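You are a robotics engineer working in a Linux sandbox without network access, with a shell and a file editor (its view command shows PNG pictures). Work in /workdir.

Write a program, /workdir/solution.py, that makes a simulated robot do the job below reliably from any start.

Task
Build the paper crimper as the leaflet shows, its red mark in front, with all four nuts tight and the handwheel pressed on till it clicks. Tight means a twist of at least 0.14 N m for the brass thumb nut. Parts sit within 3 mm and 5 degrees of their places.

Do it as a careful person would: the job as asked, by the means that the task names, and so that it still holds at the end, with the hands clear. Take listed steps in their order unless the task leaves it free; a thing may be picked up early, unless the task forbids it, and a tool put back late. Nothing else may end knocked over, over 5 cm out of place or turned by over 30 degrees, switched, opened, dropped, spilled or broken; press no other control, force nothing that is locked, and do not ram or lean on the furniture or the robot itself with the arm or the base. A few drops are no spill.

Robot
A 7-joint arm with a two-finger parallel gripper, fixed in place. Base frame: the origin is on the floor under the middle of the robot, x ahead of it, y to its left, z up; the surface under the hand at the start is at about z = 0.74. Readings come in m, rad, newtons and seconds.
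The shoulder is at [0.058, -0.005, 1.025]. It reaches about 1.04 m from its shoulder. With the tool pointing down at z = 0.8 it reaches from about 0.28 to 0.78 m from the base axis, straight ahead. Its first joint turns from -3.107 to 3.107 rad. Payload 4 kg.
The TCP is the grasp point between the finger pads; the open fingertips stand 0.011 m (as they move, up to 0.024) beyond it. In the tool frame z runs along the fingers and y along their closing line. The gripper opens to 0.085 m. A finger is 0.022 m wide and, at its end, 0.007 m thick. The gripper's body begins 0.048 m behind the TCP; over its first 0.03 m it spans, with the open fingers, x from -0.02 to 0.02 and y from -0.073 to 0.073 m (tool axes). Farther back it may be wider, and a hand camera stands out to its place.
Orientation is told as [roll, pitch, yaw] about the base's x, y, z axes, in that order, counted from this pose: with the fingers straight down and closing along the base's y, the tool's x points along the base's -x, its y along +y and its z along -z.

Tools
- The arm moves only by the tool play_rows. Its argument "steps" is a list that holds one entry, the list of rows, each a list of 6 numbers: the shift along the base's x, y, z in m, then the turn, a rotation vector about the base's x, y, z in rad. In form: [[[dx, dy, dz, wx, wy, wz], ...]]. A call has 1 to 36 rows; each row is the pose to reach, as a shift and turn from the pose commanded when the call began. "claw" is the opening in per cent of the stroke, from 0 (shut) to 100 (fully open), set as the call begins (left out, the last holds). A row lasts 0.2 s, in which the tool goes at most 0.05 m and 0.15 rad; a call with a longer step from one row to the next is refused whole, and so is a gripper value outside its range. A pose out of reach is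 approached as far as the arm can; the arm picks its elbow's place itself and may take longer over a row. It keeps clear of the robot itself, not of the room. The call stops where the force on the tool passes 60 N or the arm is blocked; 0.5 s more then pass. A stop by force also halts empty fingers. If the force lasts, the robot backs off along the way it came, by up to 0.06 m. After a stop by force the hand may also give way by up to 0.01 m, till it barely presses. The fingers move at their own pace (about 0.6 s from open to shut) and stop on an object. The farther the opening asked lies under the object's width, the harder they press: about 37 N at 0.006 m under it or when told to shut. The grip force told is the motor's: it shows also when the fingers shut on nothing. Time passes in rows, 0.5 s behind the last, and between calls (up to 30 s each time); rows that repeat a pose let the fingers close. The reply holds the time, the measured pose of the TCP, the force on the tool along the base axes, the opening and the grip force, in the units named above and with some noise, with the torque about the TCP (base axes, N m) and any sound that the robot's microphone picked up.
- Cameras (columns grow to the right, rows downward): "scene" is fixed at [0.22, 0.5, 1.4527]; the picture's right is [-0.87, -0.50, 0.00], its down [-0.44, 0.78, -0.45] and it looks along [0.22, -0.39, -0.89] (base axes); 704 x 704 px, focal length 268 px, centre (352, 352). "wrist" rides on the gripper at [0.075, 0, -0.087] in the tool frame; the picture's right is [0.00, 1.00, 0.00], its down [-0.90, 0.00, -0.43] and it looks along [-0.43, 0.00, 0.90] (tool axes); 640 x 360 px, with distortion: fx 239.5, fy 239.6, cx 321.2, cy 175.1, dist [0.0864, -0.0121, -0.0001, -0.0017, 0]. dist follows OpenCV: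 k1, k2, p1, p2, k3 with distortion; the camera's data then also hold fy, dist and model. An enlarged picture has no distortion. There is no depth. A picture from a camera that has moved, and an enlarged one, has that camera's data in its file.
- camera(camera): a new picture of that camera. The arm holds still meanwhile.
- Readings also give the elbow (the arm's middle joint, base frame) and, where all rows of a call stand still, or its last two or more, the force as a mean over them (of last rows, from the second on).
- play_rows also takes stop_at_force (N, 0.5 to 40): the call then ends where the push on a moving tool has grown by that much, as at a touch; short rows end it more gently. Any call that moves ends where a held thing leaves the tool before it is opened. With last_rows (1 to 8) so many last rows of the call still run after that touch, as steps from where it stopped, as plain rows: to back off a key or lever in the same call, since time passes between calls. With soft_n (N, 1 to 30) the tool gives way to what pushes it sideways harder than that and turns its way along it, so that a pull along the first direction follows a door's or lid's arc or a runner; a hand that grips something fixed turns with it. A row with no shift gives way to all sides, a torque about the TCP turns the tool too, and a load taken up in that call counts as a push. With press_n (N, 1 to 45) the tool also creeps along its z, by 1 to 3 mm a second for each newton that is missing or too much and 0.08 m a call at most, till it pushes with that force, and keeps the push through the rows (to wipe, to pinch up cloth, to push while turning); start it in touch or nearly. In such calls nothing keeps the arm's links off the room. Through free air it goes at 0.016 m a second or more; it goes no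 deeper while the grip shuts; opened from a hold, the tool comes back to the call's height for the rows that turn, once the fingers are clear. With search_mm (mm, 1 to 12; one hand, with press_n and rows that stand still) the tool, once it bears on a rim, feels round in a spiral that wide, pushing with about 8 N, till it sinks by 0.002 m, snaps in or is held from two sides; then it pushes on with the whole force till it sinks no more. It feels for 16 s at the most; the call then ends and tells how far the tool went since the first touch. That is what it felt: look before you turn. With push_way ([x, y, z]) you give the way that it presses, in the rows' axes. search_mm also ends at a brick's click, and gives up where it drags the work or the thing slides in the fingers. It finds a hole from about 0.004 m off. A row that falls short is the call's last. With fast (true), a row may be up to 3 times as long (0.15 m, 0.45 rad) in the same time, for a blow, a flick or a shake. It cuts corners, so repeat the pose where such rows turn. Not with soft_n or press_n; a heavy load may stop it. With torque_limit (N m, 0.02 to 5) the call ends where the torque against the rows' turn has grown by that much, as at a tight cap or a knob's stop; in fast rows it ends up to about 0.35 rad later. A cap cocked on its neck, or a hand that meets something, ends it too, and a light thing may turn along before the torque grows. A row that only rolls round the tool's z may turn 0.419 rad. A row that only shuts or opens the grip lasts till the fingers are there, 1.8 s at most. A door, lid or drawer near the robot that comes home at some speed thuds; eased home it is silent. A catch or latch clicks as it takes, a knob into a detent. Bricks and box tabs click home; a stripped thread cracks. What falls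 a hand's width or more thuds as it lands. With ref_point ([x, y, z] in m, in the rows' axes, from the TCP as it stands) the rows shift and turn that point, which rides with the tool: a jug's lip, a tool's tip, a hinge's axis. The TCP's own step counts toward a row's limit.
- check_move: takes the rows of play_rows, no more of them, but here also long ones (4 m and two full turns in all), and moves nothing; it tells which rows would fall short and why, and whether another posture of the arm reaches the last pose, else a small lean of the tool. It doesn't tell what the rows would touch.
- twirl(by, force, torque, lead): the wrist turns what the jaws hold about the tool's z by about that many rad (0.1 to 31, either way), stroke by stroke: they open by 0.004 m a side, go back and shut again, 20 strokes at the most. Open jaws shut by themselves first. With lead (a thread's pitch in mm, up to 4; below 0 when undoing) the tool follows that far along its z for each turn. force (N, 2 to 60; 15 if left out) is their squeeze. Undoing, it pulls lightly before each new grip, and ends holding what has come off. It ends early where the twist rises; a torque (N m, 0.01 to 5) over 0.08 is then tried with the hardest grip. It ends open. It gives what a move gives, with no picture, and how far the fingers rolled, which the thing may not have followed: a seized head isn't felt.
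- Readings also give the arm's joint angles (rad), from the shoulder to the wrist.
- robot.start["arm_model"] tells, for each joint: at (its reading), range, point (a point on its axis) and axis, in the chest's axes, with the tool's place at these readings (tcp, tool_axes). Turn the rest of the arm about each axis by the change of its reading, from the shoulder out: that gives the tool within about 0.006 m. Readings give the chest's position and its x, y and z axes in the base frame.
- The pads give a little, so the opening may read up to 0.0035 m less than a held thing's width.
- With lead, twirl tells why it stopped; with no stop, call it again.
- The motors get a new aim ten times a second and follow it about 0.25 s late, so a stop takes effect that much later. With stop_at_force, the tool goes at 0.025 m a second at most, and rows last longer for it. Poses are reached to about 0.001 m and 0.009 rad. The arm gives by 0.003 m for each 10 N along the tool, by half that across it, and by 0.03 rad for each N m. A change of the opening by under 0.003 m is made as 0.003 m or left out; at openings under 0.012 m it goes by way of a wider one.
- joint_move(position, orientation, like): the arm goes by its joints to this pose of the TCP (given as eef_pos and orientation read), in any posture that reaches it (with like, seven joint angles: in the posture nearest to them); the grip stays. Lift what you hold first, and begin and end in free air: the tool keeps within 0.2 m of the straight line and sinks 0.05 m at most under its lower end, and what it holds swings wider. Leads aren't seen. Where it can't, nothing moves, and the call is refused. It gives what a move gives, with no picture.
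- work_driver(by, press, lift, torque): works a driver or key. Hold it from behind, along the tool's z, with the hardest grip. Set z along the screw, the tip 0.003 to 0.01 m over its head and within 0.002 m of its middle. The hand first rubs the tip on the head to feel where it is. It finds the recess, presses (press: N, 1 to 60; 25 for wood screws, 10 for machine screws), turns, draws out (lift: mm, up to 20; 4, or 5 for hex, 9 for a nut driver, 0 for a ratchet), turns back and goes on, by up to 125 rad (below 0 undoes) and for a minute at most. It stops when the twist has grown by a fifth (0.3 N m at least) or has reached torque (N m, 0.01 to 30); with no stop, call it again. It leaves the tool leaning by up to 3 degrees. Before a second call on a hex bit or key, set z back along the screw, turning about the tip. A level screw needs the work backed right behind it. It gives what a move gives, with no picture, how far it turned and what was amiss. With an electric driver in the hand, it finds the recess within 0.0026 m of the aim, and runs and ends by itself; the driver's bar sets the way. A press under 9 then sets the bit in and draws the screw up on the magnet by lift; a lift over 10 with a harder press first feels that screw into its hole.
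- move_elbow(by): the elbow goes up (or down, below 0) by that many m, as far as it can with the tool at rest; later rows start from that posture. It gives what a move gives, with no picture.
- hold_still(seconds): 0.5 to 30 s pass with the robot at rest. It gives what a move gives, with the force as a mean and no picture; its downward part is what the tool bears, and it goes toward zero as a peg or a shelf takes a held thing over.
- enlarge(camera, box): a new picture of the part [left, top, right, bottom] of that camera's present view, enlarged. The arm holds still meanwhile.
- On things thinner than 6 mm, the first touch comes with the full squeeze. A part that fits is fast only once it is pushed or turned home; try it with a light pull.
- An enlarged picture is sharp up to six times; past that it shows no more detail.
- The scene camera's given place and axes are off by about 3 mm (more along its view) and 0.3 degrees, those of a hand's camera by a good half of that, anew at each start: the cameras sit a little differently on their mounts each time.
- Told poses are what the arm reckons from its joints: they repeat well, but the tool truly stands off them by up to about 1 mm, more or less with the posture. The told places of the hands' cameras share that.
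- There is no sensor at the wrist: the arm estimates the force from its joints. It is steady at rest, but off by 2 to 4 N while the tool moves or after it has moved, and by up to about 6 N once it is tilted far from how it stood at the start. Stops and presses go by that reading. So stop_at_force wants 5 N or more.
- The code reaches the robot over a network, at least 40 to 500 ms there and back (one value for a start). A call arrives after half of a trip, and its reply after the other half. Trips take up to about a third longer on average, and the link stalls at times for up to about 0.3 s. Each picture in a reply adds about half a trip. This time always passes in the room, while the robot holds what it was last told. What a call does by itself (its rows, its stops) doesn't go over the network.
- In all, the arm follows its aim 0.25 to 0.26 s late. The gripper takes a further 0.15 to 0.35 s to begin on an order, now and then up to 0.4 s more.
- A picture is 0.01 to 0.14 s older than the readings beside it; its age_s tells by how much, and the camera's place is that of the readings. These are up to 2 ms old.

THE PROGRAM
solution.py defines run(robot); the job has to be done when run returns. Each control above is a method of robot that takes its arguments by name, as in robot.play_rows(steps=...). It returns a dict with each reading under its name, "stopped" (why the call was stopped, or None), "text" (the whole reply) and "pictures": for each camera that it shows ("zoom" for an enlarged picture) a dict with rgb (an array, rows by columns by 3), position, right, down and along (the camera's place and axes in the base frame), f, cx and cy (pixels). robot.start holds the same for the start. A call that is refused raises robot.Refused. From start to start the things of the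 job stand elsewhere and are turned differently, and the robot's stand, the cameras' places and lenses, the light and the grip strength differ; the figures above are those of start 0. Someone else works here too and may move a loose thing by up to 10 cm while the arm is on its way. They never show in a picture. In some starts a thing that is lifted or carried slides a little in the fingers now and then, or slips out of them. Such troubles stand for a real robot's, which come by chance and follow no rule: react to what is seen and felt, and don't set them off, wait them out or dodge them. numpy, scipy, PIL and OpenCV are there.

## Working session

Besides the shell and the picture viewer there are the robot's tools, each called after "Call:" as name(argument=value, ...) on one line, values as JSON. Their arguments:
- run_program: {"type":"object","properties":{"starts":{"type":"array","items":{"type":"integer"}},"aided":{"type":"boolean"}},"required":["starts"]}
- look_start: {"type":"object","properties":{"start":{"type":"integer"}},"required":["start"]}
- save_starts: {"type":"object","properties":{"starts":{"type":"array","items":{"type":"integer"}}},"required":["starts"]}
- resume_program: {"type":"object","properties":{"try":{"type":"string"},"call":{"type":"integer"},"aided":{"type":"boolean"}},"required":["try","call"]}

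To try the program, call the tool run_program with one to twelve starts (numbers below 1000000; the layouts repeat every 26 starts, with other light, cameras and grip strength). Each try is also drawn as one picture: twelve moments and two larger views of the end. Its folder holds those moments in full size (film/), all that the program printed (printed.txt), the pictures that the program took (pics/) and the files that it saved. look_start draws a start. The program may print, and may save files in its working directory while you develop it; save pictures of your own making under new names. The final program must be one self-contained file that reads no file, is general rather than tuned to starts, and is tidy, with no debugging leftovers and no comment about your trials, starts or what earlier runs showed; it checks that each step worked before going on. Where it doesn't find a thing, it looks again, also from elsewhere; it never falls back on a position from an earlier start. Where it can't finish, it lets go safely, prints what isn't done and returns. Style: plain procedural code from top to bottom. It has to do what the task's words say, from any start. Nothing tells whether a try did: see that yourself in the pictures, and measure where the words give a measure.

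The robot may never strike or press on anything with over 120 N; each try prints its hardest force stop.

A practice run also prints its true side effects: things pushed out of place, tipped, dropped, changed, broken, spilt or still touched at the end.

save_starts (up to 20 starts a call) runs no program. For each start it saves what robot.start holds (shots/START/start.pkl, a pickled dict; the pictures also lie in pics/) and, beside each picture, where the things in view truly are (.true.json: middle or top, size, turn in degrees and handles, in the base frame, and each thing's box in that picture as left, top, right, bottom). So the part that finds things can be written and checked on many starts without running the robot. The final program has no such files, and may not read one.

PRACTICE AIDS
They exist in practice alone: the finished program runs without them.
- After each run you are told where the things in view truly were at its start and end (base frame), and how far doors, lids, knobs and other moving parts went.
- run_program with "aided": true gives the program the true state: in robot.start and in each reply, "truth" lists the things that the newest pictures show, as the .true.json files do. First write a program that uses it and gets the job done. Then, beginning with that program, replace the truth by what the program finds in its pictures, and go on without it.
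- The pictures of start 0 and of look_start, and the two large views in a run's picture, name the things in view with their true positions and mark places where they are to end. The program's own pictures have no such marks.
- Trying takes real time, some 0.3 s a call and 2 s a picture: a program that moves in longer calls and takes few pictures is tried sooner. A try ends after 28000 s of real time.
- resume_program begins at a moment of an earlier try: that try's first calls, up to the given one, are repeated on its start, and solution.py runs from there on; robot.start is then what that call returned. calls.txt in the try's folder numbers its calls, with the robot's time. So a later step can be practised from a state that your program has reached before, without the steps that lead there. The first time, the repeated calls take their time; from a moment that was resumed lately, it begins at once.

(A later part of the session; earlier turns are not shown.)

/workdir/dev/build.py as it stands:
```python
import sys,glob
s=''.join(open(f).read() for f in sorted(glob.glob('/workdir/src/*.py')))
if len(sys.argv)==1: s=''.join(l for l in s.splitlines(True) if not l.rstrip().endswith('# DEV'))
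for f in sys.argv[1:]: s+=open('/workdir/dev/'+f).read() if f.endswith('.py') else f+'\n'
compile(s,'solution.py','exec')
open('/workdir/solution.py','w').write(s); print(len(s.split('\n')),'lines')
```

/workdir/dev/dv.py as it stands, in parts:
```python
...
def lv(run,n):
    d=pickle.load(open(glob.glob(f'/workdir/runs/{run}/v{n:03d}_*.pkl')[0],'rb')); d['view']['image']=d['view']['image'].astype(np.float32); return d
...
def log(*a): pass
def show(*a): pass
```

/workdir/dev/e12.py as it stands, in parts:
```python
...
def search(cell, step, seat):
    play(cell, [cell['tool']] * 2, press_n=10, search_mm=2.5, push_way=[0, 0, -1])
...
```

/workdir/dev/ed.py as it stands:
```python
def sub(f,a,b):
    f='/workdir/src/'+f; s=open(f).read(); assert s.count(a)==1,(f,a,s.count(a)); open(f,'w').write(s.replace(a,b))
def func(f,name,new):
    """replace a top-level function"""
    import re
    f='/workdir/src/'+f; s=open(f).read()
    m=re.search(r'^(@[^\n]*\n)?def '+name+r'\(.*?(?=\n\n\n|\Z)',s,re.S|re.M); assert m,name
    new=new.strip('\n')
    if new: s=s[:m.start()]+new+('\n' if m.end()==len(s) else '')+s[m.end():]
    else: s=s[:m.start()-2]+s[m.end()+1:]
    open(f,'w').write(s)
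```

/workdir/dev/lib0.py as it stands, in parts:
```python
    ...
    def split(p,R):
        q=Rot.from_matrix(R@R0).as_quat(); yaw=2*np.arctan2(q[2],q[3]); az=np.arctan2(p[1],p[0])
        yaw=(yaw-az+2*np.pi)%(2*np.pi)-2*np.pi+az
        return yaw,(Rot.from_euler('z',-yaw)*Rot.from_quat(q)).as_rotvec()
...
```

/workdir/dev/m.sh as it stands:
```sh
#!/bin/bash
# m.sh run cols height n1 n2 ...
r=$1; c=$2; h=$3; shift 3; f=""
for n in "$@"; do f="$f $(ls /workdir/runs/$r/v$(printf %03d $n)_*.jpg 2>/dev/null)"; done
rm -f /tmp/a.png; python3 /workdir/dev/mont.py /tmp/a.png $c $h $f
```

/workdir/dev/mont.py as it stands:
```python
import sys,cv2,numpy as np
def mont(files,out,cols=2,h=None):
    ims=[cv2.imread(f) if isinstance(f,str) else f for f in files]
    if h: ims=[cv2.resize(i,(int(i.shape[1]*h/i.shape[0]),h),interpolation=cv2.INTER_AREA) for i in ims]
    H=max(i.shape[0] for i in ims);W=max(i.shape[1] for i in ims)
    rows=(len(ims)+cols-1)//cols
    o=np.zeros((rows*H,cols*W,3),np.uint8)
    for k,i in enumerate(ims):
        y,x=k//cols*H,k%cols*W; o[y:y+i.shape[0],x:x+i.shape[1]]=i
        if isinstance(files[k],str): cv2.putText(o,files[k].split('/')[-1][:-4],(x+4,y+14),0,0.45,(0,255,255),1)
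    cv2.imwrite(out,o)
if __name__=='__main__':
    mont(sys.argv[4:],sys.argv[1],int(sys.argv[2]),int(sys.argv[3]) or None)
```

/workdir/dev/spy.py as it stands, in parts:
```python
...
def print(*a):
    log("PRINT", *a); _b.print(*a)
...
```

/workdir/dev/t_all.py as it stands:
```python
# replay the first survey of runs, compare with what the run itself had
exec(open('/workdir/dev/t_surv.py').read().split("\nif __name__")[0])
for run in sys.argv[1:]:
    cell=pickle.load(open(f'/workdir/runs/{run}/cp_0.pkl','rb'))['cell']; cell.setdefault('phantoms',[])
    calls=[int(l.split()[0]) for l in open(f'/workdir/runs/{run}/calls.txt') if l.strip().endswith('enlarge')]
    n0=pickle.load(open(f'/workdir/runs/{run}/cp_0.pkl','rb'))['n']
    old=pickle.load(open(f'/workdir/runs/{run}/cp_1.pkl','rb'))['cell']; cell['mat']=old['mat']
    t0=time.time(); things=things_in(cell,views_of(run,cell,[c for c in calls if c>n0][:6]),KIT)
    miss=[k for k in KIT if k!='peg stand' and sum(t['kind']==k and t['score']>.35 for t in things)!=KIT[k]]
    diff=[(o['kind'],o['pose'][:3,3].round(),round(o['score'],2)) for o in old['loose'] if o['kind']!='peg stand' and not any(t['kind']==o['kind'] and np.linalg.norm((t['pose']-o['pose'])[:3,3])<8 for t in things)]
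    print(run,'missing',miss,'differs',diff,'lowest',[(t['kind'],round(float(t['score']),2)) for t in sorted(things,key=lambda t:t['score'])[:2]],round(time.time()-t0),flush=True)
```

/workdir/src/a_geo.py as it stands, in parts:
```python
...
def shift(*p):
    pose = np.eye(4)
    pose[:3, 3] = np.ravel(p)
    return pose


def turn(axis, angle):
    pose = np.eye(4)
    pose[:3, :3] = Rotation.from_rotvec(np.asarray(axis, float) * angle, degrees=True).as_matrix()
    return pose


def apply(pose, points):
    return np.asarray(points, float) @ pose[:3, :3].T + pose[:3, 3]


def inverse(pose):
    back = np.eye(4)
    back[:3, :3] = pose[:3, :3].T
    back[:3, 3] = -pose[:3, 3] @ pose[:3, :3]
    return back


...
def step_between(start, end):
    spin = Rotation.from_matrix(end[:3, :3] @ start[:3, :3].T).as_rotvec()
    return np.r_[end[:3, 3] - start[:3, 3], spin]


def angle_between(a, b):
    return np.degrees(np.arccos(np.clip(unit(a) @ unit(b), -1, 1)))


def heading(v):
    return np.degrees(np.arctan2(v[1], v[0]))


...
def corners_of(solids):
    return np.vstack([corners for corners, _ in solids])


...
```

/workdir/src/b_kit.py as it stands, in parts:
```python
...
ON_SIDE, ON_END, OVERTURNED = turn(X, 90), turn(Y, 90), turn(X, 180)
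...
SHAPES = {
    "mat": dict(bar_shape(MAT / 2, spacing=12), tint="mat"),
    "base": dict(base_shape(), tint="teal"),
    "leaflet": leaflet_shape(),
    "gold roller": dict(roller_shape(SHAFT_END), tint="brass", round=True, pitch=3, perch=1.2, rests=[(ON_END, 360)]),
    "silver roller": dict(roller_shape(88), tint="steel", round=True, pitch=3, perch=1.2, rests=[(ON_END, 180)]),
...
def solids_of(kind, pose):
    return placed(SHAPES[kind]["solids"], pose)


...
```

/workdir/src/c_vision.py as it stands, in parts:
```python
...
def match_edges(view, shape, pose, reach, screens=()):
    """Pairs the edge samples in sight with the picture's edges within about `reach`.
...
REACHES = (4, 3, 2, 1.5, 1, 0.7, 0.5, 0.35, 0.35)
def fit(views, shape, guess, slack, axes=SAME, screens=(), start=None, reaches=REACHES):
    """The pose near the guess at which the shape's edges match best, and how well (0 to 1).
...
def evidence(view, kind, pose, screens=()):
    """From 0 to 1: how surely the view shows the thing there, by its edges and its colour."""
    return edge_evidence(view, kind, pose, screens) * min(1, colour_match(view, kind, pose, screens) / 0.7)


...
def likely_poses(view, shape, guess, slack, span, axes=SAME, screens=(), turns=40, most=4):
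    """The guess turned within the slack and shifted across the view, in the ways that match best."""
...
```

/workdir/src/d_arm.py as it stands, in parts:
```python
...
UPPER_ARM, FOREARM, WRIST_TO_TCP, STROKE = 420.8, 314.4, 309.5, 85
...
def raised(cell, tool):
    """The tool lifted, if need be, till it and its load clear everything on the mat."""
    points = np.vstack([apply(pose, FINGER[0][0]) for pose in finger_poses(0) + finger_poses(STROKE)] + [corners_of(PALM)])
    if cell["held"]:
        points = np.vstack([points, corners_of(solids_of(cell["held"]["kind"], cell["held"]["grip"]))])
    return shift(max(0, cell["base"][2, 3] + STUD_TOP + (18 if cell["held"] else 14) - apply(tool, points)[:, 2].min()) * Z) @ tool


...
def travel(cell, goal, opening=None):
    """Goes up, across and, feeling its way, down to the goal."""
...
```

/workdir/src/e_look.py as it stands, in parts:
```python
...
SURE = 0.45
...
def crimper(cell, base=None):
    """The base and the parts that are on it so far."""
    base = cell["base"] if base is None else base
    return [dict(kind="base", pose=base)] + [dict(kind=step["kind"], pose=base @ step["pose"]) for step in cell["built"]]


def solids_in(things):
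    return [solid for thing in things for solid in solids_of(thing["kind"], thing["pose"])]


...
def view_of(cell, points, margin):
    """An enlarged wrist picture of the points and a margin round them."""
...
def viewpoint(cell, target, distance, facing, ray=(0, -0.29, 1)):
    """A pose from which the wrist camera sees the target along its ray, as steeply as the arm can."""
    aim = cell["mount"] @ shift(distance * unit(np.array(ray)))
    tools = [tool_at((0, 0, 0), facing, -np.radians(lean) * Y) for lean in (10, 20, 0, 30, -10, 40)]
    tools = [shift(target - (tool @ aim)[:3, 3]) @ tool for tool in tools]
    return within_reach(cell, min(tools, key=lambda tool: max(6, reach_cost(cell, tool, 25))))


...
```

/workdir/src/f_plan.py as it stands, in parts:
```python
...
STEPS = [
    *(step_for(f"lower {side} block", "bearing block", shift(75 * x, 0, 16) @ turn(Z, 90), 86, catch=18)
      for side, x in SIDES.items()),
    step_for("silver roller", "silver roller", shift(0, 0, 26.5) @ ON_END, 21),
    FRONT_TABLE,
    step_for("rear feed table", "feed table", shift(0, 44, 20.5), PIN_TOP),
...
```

```bash
cd /workdir; awk '/===== gold roller/,/===== right cap/' runs/024_start122/log.txt | grep -E "v[0-9]+ |plan|TROUBLE|left |lined|heard|gold" | cut -c1-260 | head -70
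```

```text
[  1233] ===== gold roller
[  1238] v067 look [('gold roller', '[385.39 299.22 763.93] rpy [  0.  90. -45.]')] 0.53 moved [ 0.05 -0.24 -0.04]
[  1238] plan {'width': 31, 'cost': np.float64(4.843565065122782), 'gap': 14, 'release': 8, 'direct': True}
[  1248] v068 look [('gold roller', '[385.38 299.24 763.97] rpy [180.   90.  135.1]')] 0.60 moved [-0.01  0.02  0.04]
[  1265] v069 base [('base', '[522.6  430.56 762.28] rpy [ -0.   -0.  -45.1]')] 0.58 change [ 0.01  0.41 -0.06  0.   -0.   -0.01]
[  1269] v070 grip [('gold roller', '[521.37 431.4  882.47] rpy [-13.5  89.  -58.1]')] 0.64 #1 change [ 0.52  0.03 -0.02  0.   -0.95 -0.07]
[  1274] v071 grip [('gold roller', '[523.25 429.87 851.31] rpy [71.6 89.8 26.5]')] 0.69 #0 change [ 0.04  0.02 -0.01  0.   -0.11 -0.05]
[  1277] lined up [-0.72  0.58 22.84]
[  1282] left 6.629144607389662 [0.15 0.54 6.63] [-0.6 -1.3  3.2]
[  1326] left 4.741085503097793 [ 0.64 -0.87  4.74] [ 0.9 -1.1 -0.4]
[  1411] left 4.643124406262018 [0.46 1.03 4.64] [ 0.3  0.6 -1.8]
[  1456] left 4.637525501651567 [ 0.98 -1.23  4.64] [ 0.  -1.1 -1.4]
[  1539] left 4.6391706711584675 [ 0.74 -1.68  4.64] [ 0.6 -1.2 -0.7]
[  1547] v072 base [('base', '[522.5  430.67 762.3 ] rpy [ -0.   -0.  -45.1]')] 0.61 change [-0.1   0.11  0.02  0.   -0.   -0.03]
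[  1552] v073 grip [('gold roller', '[522.97 431.23 882.37] rpy [  4.5  85.7 -40.5]')] 0.57 #7 change [-0.16  0.04  0.12 -0.01 -4.41  0.05]
[  1557] v074 grip [('gold roller', '[521.96 429.39 851.73] rpy [ -6.5  88.3 -51.6]')] 0.68 #3 change [-0.21  0.02 -0.24 -0.01 -1.43  0.03]
[  1559] lined up [-0.2   0.28 22.07]
[  1566] left 7.855813146282117 [0.36 0.29 7.86] [ 0.2 -2.3  3.7]
[  1601] left 4.188022086240153 [-0.1  -0.03  4.19] [ 0.3 -0.7 -0.9]
[  1671] left 3.8949384720369835 [-0.64  1.18  3.89] [ 0.8 -4.  -1.4]
[  1706] left 3.968899729857071 [-0.74  0.61  3.97] [ 1.  -3.4 -1.8]
[  1786] left 4.269511999186989 [-1.02 -0.31  4.27] [ 1.3 -2.6 -2.9]
[  1793] v075 base [('base', '[522.47 430.93 762.16] rpy [ -0.   -0.  -45.1]')] 0.67 change [-0.03  0.26 -0.13  0.   -0.   -0.  ]
[  1796] v076 grip [('gold roller', '[522.2  430.4  881.67] rpy [ -2.9  86.  -48.1]')] 0.61 #1 change [ 0.28  0.02 -0.03 -0.   -4.13  0.02]
[  1799] v077 grip [('gold roller', '[522.43 430.84 851.46] rpy [ 16.   88.8 -28.8]')] 0.70 #2 change [-0.    0.01  0.09 -0.   -1.12  0.01]
[  1802] lined up [ 0.51  0.17 22.57]
[  1816] left 3.5696524516661157 [-0.27  0.2   3.57] [ 0.9 -0.7  1. ]
[  1849] left 3.504506347671054 [ 0.79 -0.98  3.5 ] [-1.2 -0.7  0.4]
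[  1919] left 3.8143315967901117 [0.75 1.41 3.81] [ 0.  -2.5 -1.8]
[  1958] left 3.669867908155652 [ 0.86 -0.04  3.67] [-0.4 -0.6 -0.8]
[  2025] left 3.3599848260154204 [-0.72 -1.03  3.36] [ 0.3 -1.7 -0.4]
[  2032] v078 check [('gold roller', '[521.97 430.87 828.7 ] rpy [167.8  89.6 122.8]')] 0.51 left 8.0 off [-0.5  -0.06  8.04  0.32  0.21  0.1 ] [0.19 0.24 0.5  0.51 0.37 0.38 0.21 0.05]
[  2032] PRINT TROUBLE 7 the gold roller is not in its place
[  2040] v079 refind [('base', '[522.93 430.11 762.11] rpy [ -0.   -0.  -45.1]')] 0.37 change [ 0.46 -0.82 -0.05  0.   -0.   -0.  ]
[  2040] v080 refind [('base', '[522.93 430.11 762.11] rpy [ -0.   -0.  -45.1]')] 0.37 change [ 0.46 -0.82 -0.05  0.   -0.   -0.  ]
[  2042] v081 check [('gold roller', '[522.6  430.42 827.21] rpy [ -0.2  89.  -45.3]')] 0.37 left 6.6 off [-0.33  0.3   6.6  -0.72 -0.71  0.04] [0.28 0.22 0.37 0.36 0.26 0.12 0.09 0.1 ]
[  2046] v082 check [('gold roller', '[522.19 430.27 824.71] rpy [-13.8  89.7 -59. ]')] 0.45 left 4.1 off [-0.73  0.15  4.1  -0.25 -0.15 -0.09] [0.45 0.45 0.3  0.31 0.07 0.08 0.02 0.02]
[  2050] v083 look [('gold roller', '[521.41 431.   825.41] rpy [ -0.   86.  -45.1]')] 0.60 moved [-0.78  0.74  0.7 ]
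[  2050] plan {'width': 31, 'cost': np.float64(4.80678163015925), 'gap': 14, 'release': 8, 'direct': True}
[  2056] v084 look [('gold roller', '[521.65 431.06 825.89] rpy [  0.   85.2 -45.2]')] 0.65 moved [0.24 0.05 0.48]
[  2072] v085 base [('base', '[523.18 430.28 762.  ] rpy [ -0.   -0.  -45.1]')] 0.56 change [ 0.26  0.17 -0.11 -0.   -0.    0.06]
[  2075] v086 grip [('gold roller', '[523.59 430.4  881.96] rpy [71.7 89.8 26.7]')] 0.73 #0 change [-0.19  0.04  0.02  0.   -0.07  0.01]
[  2079] v087 grip [('gold roller', '[522.94 431.09 851.28] rpy [-164.5   89.6  150.5]')] 0.73 #0 change [ 0.02  0.03  0.02  0.   -0.02  0.01]
[  2082] lined up [ 0.65  0.02 22.47]
[  2087] left 6.964921448410905 [-0.54  0.74  6.96] [ 0.4 -1.   3.2]
[  2118] left 5.186095236466144 [ 0.05 -0.57  5.19] [ 2.5 -1.5 -0.8]
[  2197] left 5.078395744396062 [-1.61 -0.72  5.08] [ 0.3 -1.6 -0.7]
[  2229] left 5.278002652870214 [0.65 0.74 5.28] [ 0.4  0.7 -1.4]
[  2298] left 5.075409154876866 [-0.92 -0.34  5.08] [ 0.2 -1.5 -1.3]
[  2305] v088 base [('base', '[523.47 430.67 762.04] rpy [ -0.   -0.  -45.1]')] 0.46 change [ 0.29  0.38  0.04 -0.    0.   -0.01]
[  2308] v089 grip [('gold roller', '[523.52 431.09 881.8 ] rpy [ -1.7  85.7 -46.8]')] 0.65 #2 change [-0.56  0.01 -0.04 -0.02  4.14 -0.1 ]
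[  2312] v090 grip [('gold roller', '[523.55 430.85 851.13] rpy [111.7  89.7  66.8]')] 0.73 #0 change [ 0.04  0.02 -0.    0.   -0.07  0.03]
[  2315] lined up [ 0.16  0.61 22.57]
[  2321] left 8.326332762272955 [-0.42  0.72  8.33] [-0.8 -0.6  3.9]
[  2365] left 4.683521055516053 [ 0.58 -1.58  4.68] [-0.5 -0.4 -0.8]
[  2445] left 4.583927243932749 [-1.26  1.33  4.58] [-0.7 -2.8  1.1]
[  2484] left 4.472551986001463 [0.14 0.06 4.47] [-0.4 -0.4 -1.4]
[  2561] left 4.651258454074991 [-1.36  2.25  4.65] [-0.6 -1.9 -1.9]
[  2567] v091 base [('base', '[523.01 430.45 762.12] rpy [ -0.   -0.  -45.1]')] 0.44 change [-0.47 -0.22  0.07  0.    0.    0.01]
[  2570] v092 grip [('gold roller', '[524.13 431.14 881.71] rpy [  0.7  86.5 -44.3]')] 0.65 #3 change [-0.32 -0.03 -0.34 -0.01  3.39 -0.03]
[  2575] v093 grip [('gold roller', '[522.45 429.95 851.96] rpy [79.  89.9 34. ]')] 0.64 #0 change [ 0.03  0.01 -0.06  0.01 -0.02  0.02]
[  2579] lined up [ 0.43  0.1  23.04]
[  2584] left 7.567072125241225 [-0.47  0.86  7.57] [ 1.1 -1.2  3.2]
[  2619] left 4.145181527114687 [ 0.49 -1.06  4.15] [ 0.1 -1.1 -1.3]
[  2693] left 4.142001893909651 [0.07 1.36 4.14] [ 0.2 -0.5 -2.5]
[  2734] left 4.11476924758847 [ 0.68 -0.69  4.11] [ 0.  -0.4 -0.7]
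[  2811] left 4.222431157795654 [0.01 1.33 4.22] [ 0.2 -2.7 -1.9]
[  2815] PRINT TROUBLE 7 the gold roller did not go on
[  2824] v094 grip [('gold roller', '[522.24 431.24 846.28] rpy [  0.4  81.  -45.1]')] 0.64 #2 change [-0.35 -0.02 -1.06 -0.02  4.26 -0.08]
[  2844] v095 refind [('base', '[523.46 430.31 762.07] rpy [  0.   -0.  -45.3]')] 0.39 change [ 0.46 -0.14 -0.05  0.   -0.   -0.  ]
```

```bash
cd /workdir && awk '/===== upper left block/,/===== gold roller/' runs/024_start122/log.txt | grep -E "=====|v[0-9]+ |plan|TROUBLE|left |lined|heard|bearing block \[" | cut -c1-220 | head -70
```

```text
[   833] ===== upper left block
[   838] v043 look [('bearing block', '[346.12 744.99 762.66] rpy [ 5.5 10.7 75.4]')] 0.71 moved [-0.   -0.75  2.52]
[   838] plan {'width': 16, 'cost': np.float64(10.571993298922175), 'gap': 14, 'release': 8, 'direct': True}
[   843] v044 look [('bearing block', '[346.04 745.39 762.9 ] rpy [ 5.4 10.1 75.3]')] 0.76 moved [-0.08  0.39  0.24]
[   856] #222 play_rows {'steps': '14 rows to [ 126.7 -334.1  102.7    6.    -9.8  -30. ]'} -> t=449.9 p=[448.7 467.8 911.5] o=[  -0.8   23.3 -129.7] F=[-0.3, 0.1, 0.3] M=[0.09, 0.03, -0.32] w=8.5 g=0.0 q=[0.707, 0.595, 
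[   856] PRINT TROUBLE 5 the bearing block slipped out of the fingers
[   874] v045 refind [('base', '[522.69 430.14 761.96] rpy [ -0.   -0.  -45.1]')] 0.31 change [ 0.15  0.02 -0.07 -0.   -0.    0.  ]
[   874] v046 refind [('base', '[522.69 430.14 761.96] rpy [ -0.   -0.  -45.1]')] 0.31 change [ 0.15  0.02 -0.07 -0.   -0.    0.  ]
[   883] v047 check [('bearing block', '[469.61 483.24 809.99] rpy [-0.   0.  44.9]')] 0.01 left 0.0 off [-0.11  0.01  0.04 -0.03 -0.02 -0.01] [ 0.01  0.   -0.09 -0.07 -0.09 -0.09 -0.09 -0.09 -0.06 -0.06 -0.08 -0.09 -0.0
[   888] v048 check [('bearing block', '[470.34 483.25 809.81] rpy [ 0.2  0.3 45.2]')] 0.12 left -0.1 off [ 0.63  0.02 -0.15 -0.06  0.41  0.25] [ 0.12  0.02  0.04  0.05  0.03 -0.04 -0.03  0.06  0.01  0.07  0.02  0.02 -0.
[   893] v049 check [('bearing block', '[470.34 483.35 809.97] rpy [ 0.2  0.4 45. ]')] 0.12 left 0.0 off [ 0.62  0.12  0.02 -0.14  0.46  0.06] [ 0.12  0.03  0.03 -0.   -0.07 -0.07 -0.    0.03  0.03  0.05  0.02  0.03  0.0
[   962]     bearing block [407.32 558.7  755.27] rpy [-90.    0.   55.8] 0.58
[   962]     bearing block [372.26 654.88 763.27] rpy [180.    0.   13.1] 0.42
[   983] v050 look [('bearing block', '[407.41 558.68 756.69] rpy [-89.9  -0.9  56. ]')] 0.87 moved [ 0.08 -0.02  1.41]
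[   984] plan {'width': 70, 'cost': np.float64(17.82714890776759), 'gap': 14, 'release': 8, 'direct': True}
[   991] v051 look [('bearing block', '[407.64 559.03 756.54] rpy [-89.9   0.   55.9]')] 0.83 moved [ 0.24  0.35 -0.14]
[  1011] v052 base [('base', '[523.18 430.45 762.35] rpy [ -0.  -0. -45.]')] 0.59 change [ 0.49  0.31  0.39  0.   -0.    0.09]
[  1014] v053 grip [('bearing block', '[470.14 482.1  883.99] rpy [   0.7    0.  -135.1]')] 0.67 #0 change [-0.32 -0.01  0.3   0.06 -0.78 -0.11]
[  1019] lined up [-0.16  0.21 55.61]
[  1027] left 40.375814978772496 [-0.46  0.02 40.38] [ 1.  -0.8  6.9]
[  1054] left 0.5478698673553026 [0.01 0.47 0.55] [ 0.6 -0.5  3.4]
[  1059] v054 check [('bearing block', '[470.59 483.75 810.48] rpy [-0.3 -0.2 44.9]')] 0.86 left 0.1 off [ 0.48  0.3   0.14 -0.08 -0.34 -0.09] [ 0.86  0.01  0.14 -0.02 -0.01  0.01 -0.07  0.02 -0.08 -0.08 -0.03 -0.01 -0.0
[  1059] ===== upper right block
[  1063] v055 look [('bearing block', '[371.71 654.86 764.58] rpy [178.8  -0.9  13.7]')] 0.83 moved [-0.54 -0.02  1.31]
[  1065] plan {'width': 70, 'cost': np.float64(17.63081797574088), 'gap': 14, 'release': 8, 'direct': False}
[  1072] v056 look [('bearing block', '[370.44 655.92 763.28] rpy [-180.    -0.    13.8]')] 0.64 moved [-1.27  1.05 -1.3 ]
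[  1094] v057 grip [('bearing block', '[227.23 513.64 775.03] rpy [89.7 -0.  30. ]')] 0.70 #7 change [-0.69  0.01  0.23  0.03 -0.25 -0.02]
[  1108] v058 look [('bearing block', '[226.93 515.16 756.66] rpy [89.1 -1.2 29.9]')] 0.70 moved [0.47 0.22 0.02]
[  1111] plan {'width': 70, 'cost': np.float64(19.11466388676348), 'gap': 14, 'release': 8, 'direct': False}
[  1120] v059 look [('bearing block', '[225.74 515.26 755.28] rpy [90.   0.  29.9]')] 0.61 moved [-1.19  0.1  -1.38]
[  1141] v060 grip [('bearing block', '[226.8  515.18 782.27] rpy [-0.4  0.  60.1]')] 0.50 #0 change [ 0.25 -0.03  0.25 -0.09 -0.6  -0.  ]
[  1158] v061 look [('bearing block', '[226.56 515.07 763.27] rpy [ 0.   0.  59.3]')] 0.55 moved [-0.21 -0.4  -1.66]
[  1158] plan {'width': 16, 'cost': np.float64(3.407642241294189), 'gap': 14, 'release': 8, 'direct': True}
[  1164] v062 look [('bearing block', '[226.06 515.37 763.28] rpy [-0.   0.  59.3]')] 0.61 moved [-0.5   0.29  0.  ]
[  1182] v063 base [('base', '[522.59 430.15 762.34] rpy [ -0.   -0.  -45.1]')] 0.50 change [-0.59 -0.3  -0.    0.   -0.   -0.09]
[  1187] v064 grip [('bearing block', '[575.86 377.29 883.03] rpy [-0.2  0.1 44.8]')] 0.54 #5 change [-0.13  0.02 -0.95 -0.06 -0.14  0.02]
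[  1193] lined up [-0.2  -0.01 56.48]
[  1219] left -0.11827139824276856 [-0.03  0.25 -0.12] [-0.2 -1.4  5.6]
[  1227] v065 check [('bearing block', '[575.92 377.54 810.25] rpy [-0.1 -0.1 44.8]')] 0.40 left -0.1 off [ 0.35  0.47 -0.09  0.02 -0.1  -0.12] [ 0.4   0.07  0.02  0.14 -0.02 -0.04  0.    0.08 -0.01  0.02  0.02 -0.01 -0.
[  1233] v066 check [('bearing block', '[575.65 377.15 810.07] rpy [ 0.3 -0.1 44.9]')] 0.58 left -0.3 off [ 0.08  0.08 -0.27  0.3   0.12 -0.07] [ 0.58  0.36  0.05  0.07  0.08  0.07  0.06  0.02  0.01  0.    0.05 -0.03 -0.
[  1233] ===== gold roller
```

```bash
cd /workdir && dev/m.sh 024_start122 3 240 55 56 58 59 60 61 62 64 66
```

```text
(no output)
```

View /tmp/a.png

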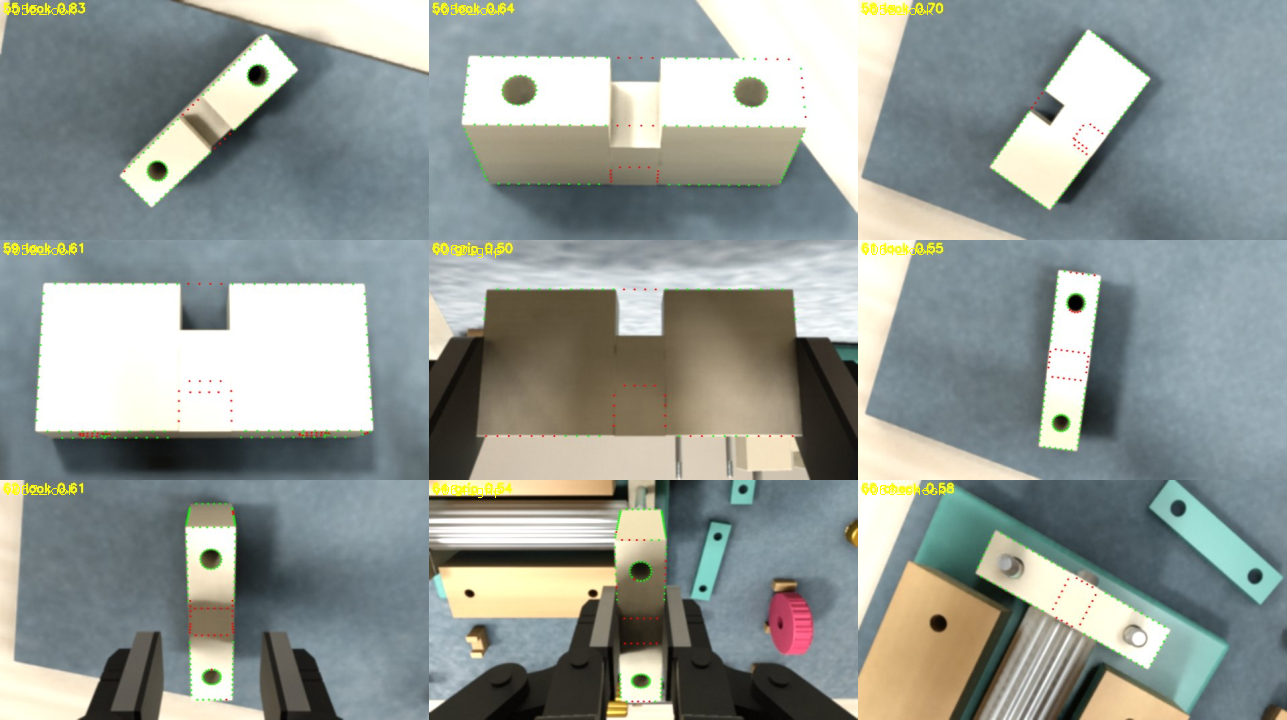

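```bash
cd /workdir && cat > /tmp/p.py <<'EOF'
import sys; sys.path.insert(0,'dev')
from ed import *
func('c_vision.py','right_way_round','''
def notch_match(view, pose, screens):
    """How well the edges round a bearing block's middle match, where its notch tells top from bottom."""
    points, _, _, weight = match_edges(view, SHAPES["bearing block"], pose, 0.7, screens)
    return np.sum(weight[np.abs(apply(inverse(pose), points)[:, 0]) < 6] - 0.4)


def right_way_round(view, kind, pose, screens):
    """The pose, overturned if a gold roller's longer shaft or a block's notch shows on the other side."""
    tells = {"gold roller": shaft_contrast, "bearing block": notch_match}
    return max((pose, pose @ OVERTURNED), key=lambda option: tells[kind](view, option, screens)) if kind in tells else pose
''')
EOF
python3 /tmp/p.py; cat > /tmp/t5.py <<'EOF'
exec(open('/workdir/dev/dv.py').read())
import re,os
rows=[]
for log_ in sorted(glob.glob('/workdir/runs/02[04]_*/log.txt')):
    run=log_.split('/')[-2]
    for l in open(log_):
        m=re.search(r"\] v(\d+) (look|check|grip) \[\('bearing block'.*\)\] (-?[\d.]+)",l)
        if m and float(m[3])>.2:
            d=lv(run,int(m[1])); p=d['items'][0][1]
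            a,b=notch_match(d['view'],p,d['screens']),notch_match(d['view'],p@OVERTURNED,d['screens'])
            rows.append((round(a-b,1),round(a,1),round(b,1),m[2],run,m[1],m[3]))
for k in ('look','check','grip'):
    r=sorted(x for x in rows if x[3]==k); print(k,len(r),'median',r[len(r)//2][0])
    for x in r[:22]: print('   ',*x)
EOF
python3 /tmp/t5.py
```

```text
look 314 median 11.8
    -20.2 -6.9 13.3 look 024_start122 056 0.64
    -16.4 -6.5 9.9 look 024_start122 059 0.61
    -14.8 -7.6 7.2 look 024_start122 058 0.70
    -12.3 -2.6 9.7 look 024_start122 012 0.64
    -9.3 -3.0 6.3 look 024_start122 055 0.83
    -9.2 -6.3 2.8 look 024_start122 062 0.61
    -8.5 -7.0 1.5 look 024_start122 061 0.55
    1.5 1.6 0.1 look 020_start18 090 0.50
    4.4 4.5 0.1 look 020_start19 007 0.73
    4.9 3.2 -1.7 look 024_start122 044 0.76
    5.3 6.1 0.8 look 020_start20 035 0.77
    5.4 5.9 0.5 look 024_start110 037 0.70
    5.5 5.9 0.4 look 024_start122 008 0.58
    5.7 6.6 0.9 look 024_start112 002 0.82
    6.0 8.2 2.2 look 024_start110 001 0.71
    6.1 8.2 2.1 look 024_start110 036 0.73
    6.2 6.3 0.1 look 024_start118 013 0.84
    6.2 6.8 0.7 look 024_start104 035 0.73
    6.3 6.4 0.1 look 020_start19 043 0.80
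    6.4 4.8 -1.6 look 020_start18 007 0.82
    6.4 6.0 -0.3 look 024_start106 038 0.74
    6.6 7.3 0.7 look 024_start114 038 0.77
check 112 median 9.5
    -10.2 -6.7 3.5 check 024_start122 065 0.40
    -8.6 -5.1 3.5 check 024_start122 066 0.58
    -3.9 -4.7 -0.8 check 024_start107 040 0.26
    -1.5 0.1 1.6 check 020_start24 060 0.28
    -0.8 -2.1 -1.4 check 020_start24 041 0.24
    -0.8 -0.8 0.0 check 020_start18 080 0.29
    -0.6 -1.5 -0.9 check 020_start18 143 0.28
    -0.6 -1.2 -0.6 check 020_start18 126 0.28
    -0.6 -1.1 -0.5 check 020_start18 063 0.30
    -0.3 -1.0 -0.7 check 020_start18 097 0.29
    0.3 -2.0 -2.3 check 020_start18 125 0.25
    0.4 -0.3 -0.8 check 020_start18 109 0.32
    0.5 -1.7 -2.3 check 020_start18 142 0.25
    0.8 -1.6 -2.4 check 020_start18 079 0.26
    1.1 -1.3 -2.4 check 024_start107 039 0.26
    1.1 -1.0 -2.1 check 020_start18 108 0.28
    1.1 -0.9 -2.0 check 020_start18 062 0.29
    1.2 -0.6 -1.8 check 020_start24 042 0.26
    3.7 4.5 0.9 check 024_start112 010 0.80
    4.6 5.2 0.7 check 020_start17 005 0.79
    5.3 4.6 -0.7 check 024_start106 041 0.79
    5.6 5.7 0.1 check 024_start110 045 0.67
grip 107 median 4.3
    -12.7 -4.4 8.3 grip 024_start122 057 0.70
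    -9.9 -4.3 5.6 grip 024_start122 060 0.50
    -3.1 -3.1 0.0 grip 024_start122 064 0.54
    1.8 1.8 0.0 grip 024_start105 004 0.71
    2.3 2.3 0.0 grip 024_start106 035 0.67
    2.6 2.6 0.0 grip 020_start4 043 0.73
    2.6 2.6 0.0 grip 024_start104 032 0.75
    2.7 2.7 0.0 grip 024_start114 040 0.76
    2.9 2.9 0.0 grip 020_start22 032 0.71
    2.9 2.9 0.0 grip 024_start129 011 0.78
    2.9 2.9 0.0 grip 024_start129 054 0.73
    3.0 3.0 0.0 grip 020_start13 009 0.73
    3.0 3.0 0.0 grip 020_start4 004 0.74
    3.1 3.1 0.0 grip 020_start4 032 0.68
    3.1 3.1 0.0 grip 024_start112 044 0.73
    3.1 3.1 0.0 grip 024_start122 010 0.67
    3.1 3.1 0.0 grip 024_start129 016 0.67
    3.2 3.2 0.0 grip 020_start21 032 0.79
    3.2 3.2 0.0 grip 020_start22 009 0.76
    3.2 3.2 0.0 grip 024_start112 039 0.74
    3.2 3.2 0.0 grip 024_start118 015 0.71
    3.4 3.4 0.0 grip 020_start20 037 0.71
```

```bash
cd /workdir && awk '/===== gold roller/,/===== left cap/' runs/024_start122/log.txt | grep -E "v[0-9]+ |plan|TROUBLE|left |lined|heard|gold" | cut -c1-260 | tail -8; grep -h "check \[('\(gold\|silver\) roller" runs/02[04]*/log.txt | sed -E 's/.*\)\] //' | cut -c1-90 | sort | awk '$1>0.2' | head -60
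```

```text
[  2815] PRINT TROUBLE 7 the gold roller did not go on
[  2824] v094 grip [('gold roller', '[522.24 431.24 846.28] rpy [  0.4  81.  -45.1]')] 0.64 #2 change [-0.35 -0.02 -1.06 -0.02  4.26 -0.08]
[  2844] v095 refind [('base', '[523.46 430.31 762.07] rpy [  0.   -0.  -45.3]')] 0.39 change [ 0.46 -0.14 -0.05  0.   -0.   -0.  ]
[  2844] v096 refind [('base', '[523.46 430.31 762.07] rpy [  0.   -0.  -45.3]')] 0.39 change [ 0.46 -0.14 -0.05  0.   -0.   -0.  ]
[  2845] v097 check [('gold roller', '[523.02 430.05 829.23] rpy [-173.4   89.6  141.3]')] 0.36 left 8.7 off [-0.44 -0.26  8.66  0.26  0.33  0.06] [0.31 0.21 0.34 0.36 0.24 0.09 0.01 0.08]
[  2850] v098 check [('gold roller', '[523.48 429.87 821.96] rpy [-25.3  89.9 -70.6]')] 0.40 left 1.4 off [ 0.02 -0.43  1.39 -0.06 -0.02 -0.02] [0.4  0.3  0.28 0.29 0.04 0.04 0.01 0.04]
[  2854] v099 check [('gold roller', '[523.48 429.87 821.96] rpy [-25.3  89.9 -70.6]')] 0.40 left 1.4 off [ 0.02 -0.43  1.39 -0.06 -0.02 -0.02] [0.39 0.33 0.32 0.32 0.12 0.11 0.08 0.05]
[  2955] ===== left cap
0.36 left 8.7 off [-0.44 -0.26  8.66  0.26  0.33  0.06] [0.31 0.21 0.34 0.36 0.24 0.09 0.0
0.37 left 6.6 off [-0.33  0.3   6.6  -0.72 -0.71  0.04] [0.28 0.22 0.37 0.36 0.26 0.12 0.0
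0.40 left 1.4 off [ 0.02 -0.43  1.39 -0.06 -0.02 -0.02] [0.39 0.33 0.32 0.32 0.12 0.11 0.0
0.40 left 1.4 off [ 0.02 -0.43  1.39 -0.06 -0.02 -0.02] [0.4  0.3  0.28 0.29 0.04 0.04 0.0
0.45 left 4.1 off [-0.73  0.15  4.1  -0.25 -0.15 -0.09] [0.45 0.45 0.3  0.31 0.07 0.08 0.0
0.46 left -0.3 off [-0.01  0.09 -0.33 -0.26 -0.36 -0.08] [0.46 0.22 0.41 0.35 0.3  0.27 0.
0.48 left -0.1 off [ 0.04  0.17 -0.13 -0.19 -0.14 -0.14] [0.48 0.37 0.14 0.36 0.28 0.21 0.
0.49 left -0.4 off [-0.59 -0.06 -0.4  -0.26 -0.24  0.27] [0.49 0.15 0.04 0.31 0.34 0.42 0.
0.51 left 8.0 off [-0.5  -0.06  8.04  0.32  0.21  0.1 ] [0.19 0.24 0.5  0.51 0.37 0.38 0.2
0.53 left -0.3 off [ 0.46  0.03 -0.28  0.47  0.49  0.11] [0.53 0.06 0.1  0.03 0.09 0.19 0.
0.53 left -0.3 off [ 0.57 -0.1  -0.34  0.36  0.35  0.19] [0.53 0.32 0.36 0.28 0.28 0.29 0.
0.54 left -0.3 off [-0.54  0.32 -0.32 -0.34 -0.47  0.17] [0.54 0.18 0.05 0.2  0.28 0.26 0.
0.56 left 1.1 off [ 0.26 -0.09  1.08  0.15  0.17 -0.08] [0.56 0.53 0.06 0.26 0.18 0.31 0.3
0.57 left -0.5 off [-0.18  0.31 -0.45  0.27  0.26  0.19] [0.57 0.19 0.35 0.34 0.35 0.28 0.
0.58 left -0.6 off [ 0.45 -0.31 -0.57  0.53  0.58  0.19] [0.58 0.29 0.34 0.25 0.24 0.13 0.
0.62 left -0.3 off [ 0.4  -0.41 -0.27  0.31  0.31 -0.03] [0.62 0.4  0.39 0.33 0.34 0.37 0.
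0.63 left -0.3 off [ 0.5  -0.44 -0.3   0.27  0.28  0.02] [0.63 0.33 0.34 0.28 0.33 0.28 0.
0.63 left -0.5 off [ 0.13  0.08 -0.47  0.31  0.34  0.48] [0.63 0.19 0.08 0.18 0.09 0.2  0.
0.63 left -0.5 off [-0.31 -0.08 -0.51  0.46  0.52 -0.01] [0.63 0.33 0.28 0.32 0.26 0.23 0.
0.63 left -0.6 off [-0.19 -0.02 -0.63  0.28  0.3   0.12] [0.63 0.24 0.18 0.28 0.33 0.28 0.
0.65 left 0.2 off [-0.08 -0.09  0.16  0.23  0.29  0.08] [0.65 0.16 0.19 0.22 0.25 0.29 0.3
0.65 left 1.0 off [-0.49 -0.52  0.96 -0.39 -0.36  0.28] [0.65 0.34 0.32 0.34 0.37 0.33 0.4
0.66 left -0.0 off [ 0.4   0.48 -0.05  0.33  0.3   0.33] [0.66 0.29 0.33 0.21 0.24 0.19 0.
0.66 left -0.5 off [-0.03 -0.03 -0.48  0.34  0.34  0.17] [0.66 0.29 0.35 0.41 0.34 0.34 0.
0.66 left -0.8 off [-0.19  0.09 -0.85  0.64  0.58 -0.02] [0.66 0.25 0.21 0.25 0.29 0.31 0.
0.67 left -0.4 off [ 0.09 -0.11 -0.45  0.51  0.53  0.  ] [0.67 0.21 0.11 0.12 0.15 0.33 0.
0.67 left -0.4 off [-0.01  0.07 -0.37  0.62  0.58  0.39] [0.67 0.18 0.15 0.2  0.2  0.17 0.
0.67 left 0.2 off [ 0.09 -0.04  0.24  0.4   0.42  0.09] [0.67 0.25 0.31 0.33 0.24 0.24 0.2
0.68 left -0.2 off [ 0.07 -0.2  -0.24 -0.55 -0.59  0.11] [0.68 0.36 0.5  0.36 0.34 0.42 0.
0.69 left -0.4 off [-0.12  0.06 -0.4   0.38  0.38  0.03] [0.69 0.25 0.18 0.32 0.32 0.24 0.
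0.69 left -0.7 off [-0.16  0.2  -0.69  0.73  0.51  0.05] [0.69 0.27 0.32 0.34 0.37 0.24 0.
0.70 left -0.3 off [-0.17  0.25 -0.26  0.55  0.58  0.06] [0.7  0.25 0.34 0.32 0.32 0.19 0.
0.70 left -0.7 off [ 0.11 -0.04 -0.66  0.43  0.47  0.25] [0.7  0.34 0.28 0.3  0.25 0.22 0.
0.71 left -0.2 off [ 0.27 -0.2  -0.25  0.42  0.44  0.14] [0.71 0.44 0.4  0.33 0.3  0.25 0.
0.72 left -0.2 off [ 0.04  0.03 -0.21  0.4   0.41  0.11] [0.72 0.29 0.39 0.39 0.33 0.26 0.
0.72 left -0.5 off [ 0.05  0.   -0.45  0.63  0.45  0.18] [0.72 0.23 0.17 0.19 0.13 0.2  0.
0.72 left -0.5 off [ 0.12 -0.24 -0.53 -0.59 -0.5   0.06] [0.72 0.34 0.42 0.38 0.3  0.23 0.
0.72 left -0.5 off [-0.07  0.04 -0.49  0.22  0.2   0.14] [0.72 0.42 0.37 0.41 0.37 0.28 0.
0.72 left -0.5 off [-0.22  0.34 -0.48  0.18  0.21  0.21] [0.72 0.28 0.33 0.21 0.08 0.1  0.
0.73 left 0.7 off [ 0.31 -0.24  0.66 -0.24 -0.29  0.05] [0.73 0.36 0.36 0.33 0.23 0.05 0.0
0.74 left -0.1 off [-0.34  0.27 -0.06  0.44  0.5   0.18] [0.74 0.31 0.38 0.25 0.18 0.28 0.
0.74 left -0.2 off [-0.15  0.12 -0.23  0.46  0.44 -0.02] [0.74 0.34 0.36 0.36 0.27 0.3  0.
0.74 left -0.4 off [-0.34  0.33 -0.35  0.51  0.51  0.05] [0.74 0.27 0.36 0.31 0.37 0.22 0.
0.74 left -0.5 off [-0.18  0.3  -0.54  0.53  0.58  0.05] [0.74 0.32 0.28 0.18 0.18 0.23 0.
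0.75 left -0.5 off [-0.06 -0.43 -0.46 -0.46 -0.56  0.05] [0.75 0.36 0.34 0.35 0.3  0.36 0.
0.75 left -0.5 off [-0.23  0.24 -0.48  0.67  0.67  0.02] [0.75 0.47 0.38 0.27 0.31 0.32 0.
0.76 left 0.1 off [ 0.4   0.29  0.11 -0.36 -0.56 -0.21] [0.76 0.37 0.31 0.36 0.19 0.23 0.2
0.78 left -0.0 off [-0.2   0.34 -0.    0.35  0.36  0.2 ] [0.78 0.39 0.34 0.32 0.35 0.28 0.
0.79 left -0.0 off [ 0.58  0.09 -0.    0.15  0.16  0.12] [0.79 0.4  0.47 0.43 0.4  0.38 0.
0.80 left 0.3 off [-0.15  0.25  0.28  0.38  0.44  0.12] [0.8  0.41 0.38 0.22 0.21 0.21 0.0
0.81 left -0.0 off [ 0.02 -0.02 -0.01 -0.46 -0.49 -0.05] [0.81 0.23 0.27 0.31 0.17 0.23 0.
0.83 left -0.3 off [ 0.29 -0.22 -0.26  0.61  0.65  0.08] [0.83 0.35 0.43 0.42 0.41 0.32 0.
```

```bash
cd /workdir && cat > /tmp/p.py <<'EOF'
import sys; sys.path.insert(0,'dev')
from ed import *
func('h_put.py','find_on_crimper','''
def near_its_place(cell, step, view):
    """The step's part as it shows best in the view: at its place, on the way there or, a roller, askew on top."""
    kind, shape, screens, found = step["kind"], SHAPES[step["kind"]], solids_in(crimper(cell)), []
    seat, way = cell["base"] @ step["pose"], cell["base"][:3, :3] @ step["way"]
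    guesses = [(shift(-left * way) @ seat, left > step["thread"]) for left in range(0, int(step["entry"]) + 1, 3)]
    if "roller" in kind:
        guesses += [(pose, True) for pose in likely_poses(view, shape, shift(5 * Z) @ seat, (0, 0, 0, 3, 3, 4), 8, screens=screens, turns=80)]
    for guess, amiss in guesses:
        pose, _ = fit([view], shape, guess, (0.6, 0.6, 1, 1, 1, 1), screens=screens, reaches=REACHES[3:])
        pose = right_way_round(view, kind, pose, screens)
        left = (seat - pose)[:3, 3] @ way
        found.append({"kind": kind, "pose": pose, "score": evidence(view, kind, pose, screens) - 0.1 * amiss,
                      "left": left, "way out": (left - step["entry"] - 5) * way})
    part = max(found, key=lambda part: part["score"])  # DEV
    show(view, "check", [(kind, part["pose"])], screens, f"{part['score']:.2f} left {part['left']:.1f} off {step_between(seat, part['pose']) * (1, 1, 1, 57.3, 57.3, 57.3)} {np.array([p['score'] for p in found])}")  # DEV
    return max(found, key=lambda part: part["score"])


def find_on_crimper(cell, step):
    """Looks for the step's part near its place, from other sides too while in doubt; None if it doesn't show."""
    seat, way, found = cell["base"] @ step["pose"], cell["base"][:3, :3] @ step["way"], []
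    corners = corners_of(solids_of(step["kind"], seat))
    for angle in (None, -50, 50):
        if angle:
            travel(cell, raised(cell, viewpoint(cell, seat[:3, 3], 220, heading(seat[:, 3]) + angle)), STROKE)
        view = view_of(cell, np.vstack([corners, corners - (step["entry"] if angle else step["thread"]) * way]), 10)
        found.append(near_its_place(cell, step, view))
        if found[-1]["score"] > SURE:
            break
    part = max(found, key=lambda part: part["score"])
    return part if part["score"] > 0.2 else None
''')
func('h_put.py','is_on','''
def is_on(cell, step, part):
    if not part or angle_between(part["pose"][:3, 2], (cell["base"] @ step["pose"])[:3, 2]) > (2.5 if "roller" in step["kind"] else 10):
        return False
    return part["left"] < step["thread"] + 4 and (step["kind"] != "handwheel" or cell["wheel fast"])
''')
EOF
python3 /tmp/p.py; cat > /tmp/t6.py <<'EOF'
exec(open('/workdir/dev/dv.py').read())
import re,os
for log_ in sorted(glob.glob('/workdir/runs/02[04]_*/log.txt')):
    run=log_.split('/')[-2]
    for l in open(log_):
        m=re.search(r"\] v(\d+) (check) \[\('(gold|silver) roller'.*\)\] (-?[\d.]+)",l)
        if m:
            d=lv(run,int(m[1])); cell=d['cell']; cell['built']=STEPS[:len(cell['built'])]; step=STEPS[len(cell['built'])]
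            p=near_its_place(cell,step,d['view']); a=angle_between(p['pose'][:3,2],(cell['base']@step['pose'])[:3,2])
            if not is_on(cell,step,p) or abs(p['score']-float(m[4]))>.02 or a>1 or p['score']<.45: print(run,m[1],m[3],m[4],'->',round(p['score'],2),'left',round(p['left'],1),'angle',round(a,1),is_on(cell,step,p))
EOF
time python3 /tmp/t6.py
```

```text
020_start13 016 silver 0.58 -> 0.6 left 3.2 angle 1.1 True
020_start20 016 silver 0.62 -> 0.67 left 4.0 angle 0.6 False
020_start21 016 silver 0.54 -> 0.57 left 3.8 angle 2.4 True
020_start25 054 gold 0.65 -> 0.68 left 4.3 angle 2.1 False
024_start106 016 silver 0.53 -> 0.58 left 3.8 angle 0.7 True
024_start112 016 silver 0.53 -> 0.65 left 4.2 angle 2.6 False
024_start122 078 gold 0.51 -> 0.56 left 4.9 angle 4.1 False
024_start122 081 gold 0.37 -> 0.51 left 4.6 angle 3.7 False
024_start122 082 gold 0.45 -> 0.62 left 5.3 angle 5.4 False
024_start122 097 gold 0.36 -> 0.41 left 5.8 angle 2.2 False
024_start122 098 gold 0.40 -> 0.58 left 5.3 angle 4.9 False
024_start122 099 gold 0.40 -> 0.55 left 4.8 angle 3.5 False
024_start129 023 silver 0.48 -> 0.54 left 3.4 angle 0.4 True
real	0m46.420s
user	0m41.329s
sys	0m0.328s
```

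```bash
cd /workdir && cat > /tmp/p.py <<'EOF'
import sys; sys.path.insert(0,'dev')
from ed import *
sub('h_put.py','''        guesses += [(pose, True) for pose in likely_poses(view, shape, shift(5 * Z) @ seat, (0, 0, 0, 3, 3, 4), 8, screens=screens, turns=80)]
''','''        for end, yaw in itertools.product((-75, 75), range(-8, 9, 2)):
            askew = shift(end * X) @ turn(Z, yaw) @ turn(Y, np.copysign(4, end)) @ shift(-end * X)
            guesses.append((cell["base"] @ shift(step["pose"][:3, 3]) @ askew @ ON_END, True))
''')
EOF
python3 /tmp/p.py;time python3 /tmp/t6.py
```

```text
024_start122 078 gold 0.51 -> 0.59 left 5.0 angle 3.8 False
024_start122 081 gold 0.37 -> 0.37 left 6.6 angle 1.0 False
024_start122 082 gold 0.45 -> 0.45 left 4.1 angle 0.3 False
024_start122 097 gold 0.36 -> 0.36 left 8.7 angle 0.4 False
024_start122 098 gold 0.40 -> 0.4 left 1.4 angle 0.1 True
024_start122 099 gold 0.40 -> 0.51 left 4.9 angle 3.8 False
real	0m46.088s
user	0m45.754s
sys	0m0.109s
```

```bash
cd /workdir && python3 dev/t_all.py 024_start{122,118} && python3 dev/build.py spy.py show.py
```

```text
024_start122 missing [] differs [] lowest [('bearing block', 0.41), ('bearing block', 0.44)] 52
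024_start118 missing [] differs [] lowest [('thumb nut', 0.47), ('thumb nut', 0.49)] 30
1803 lines
```

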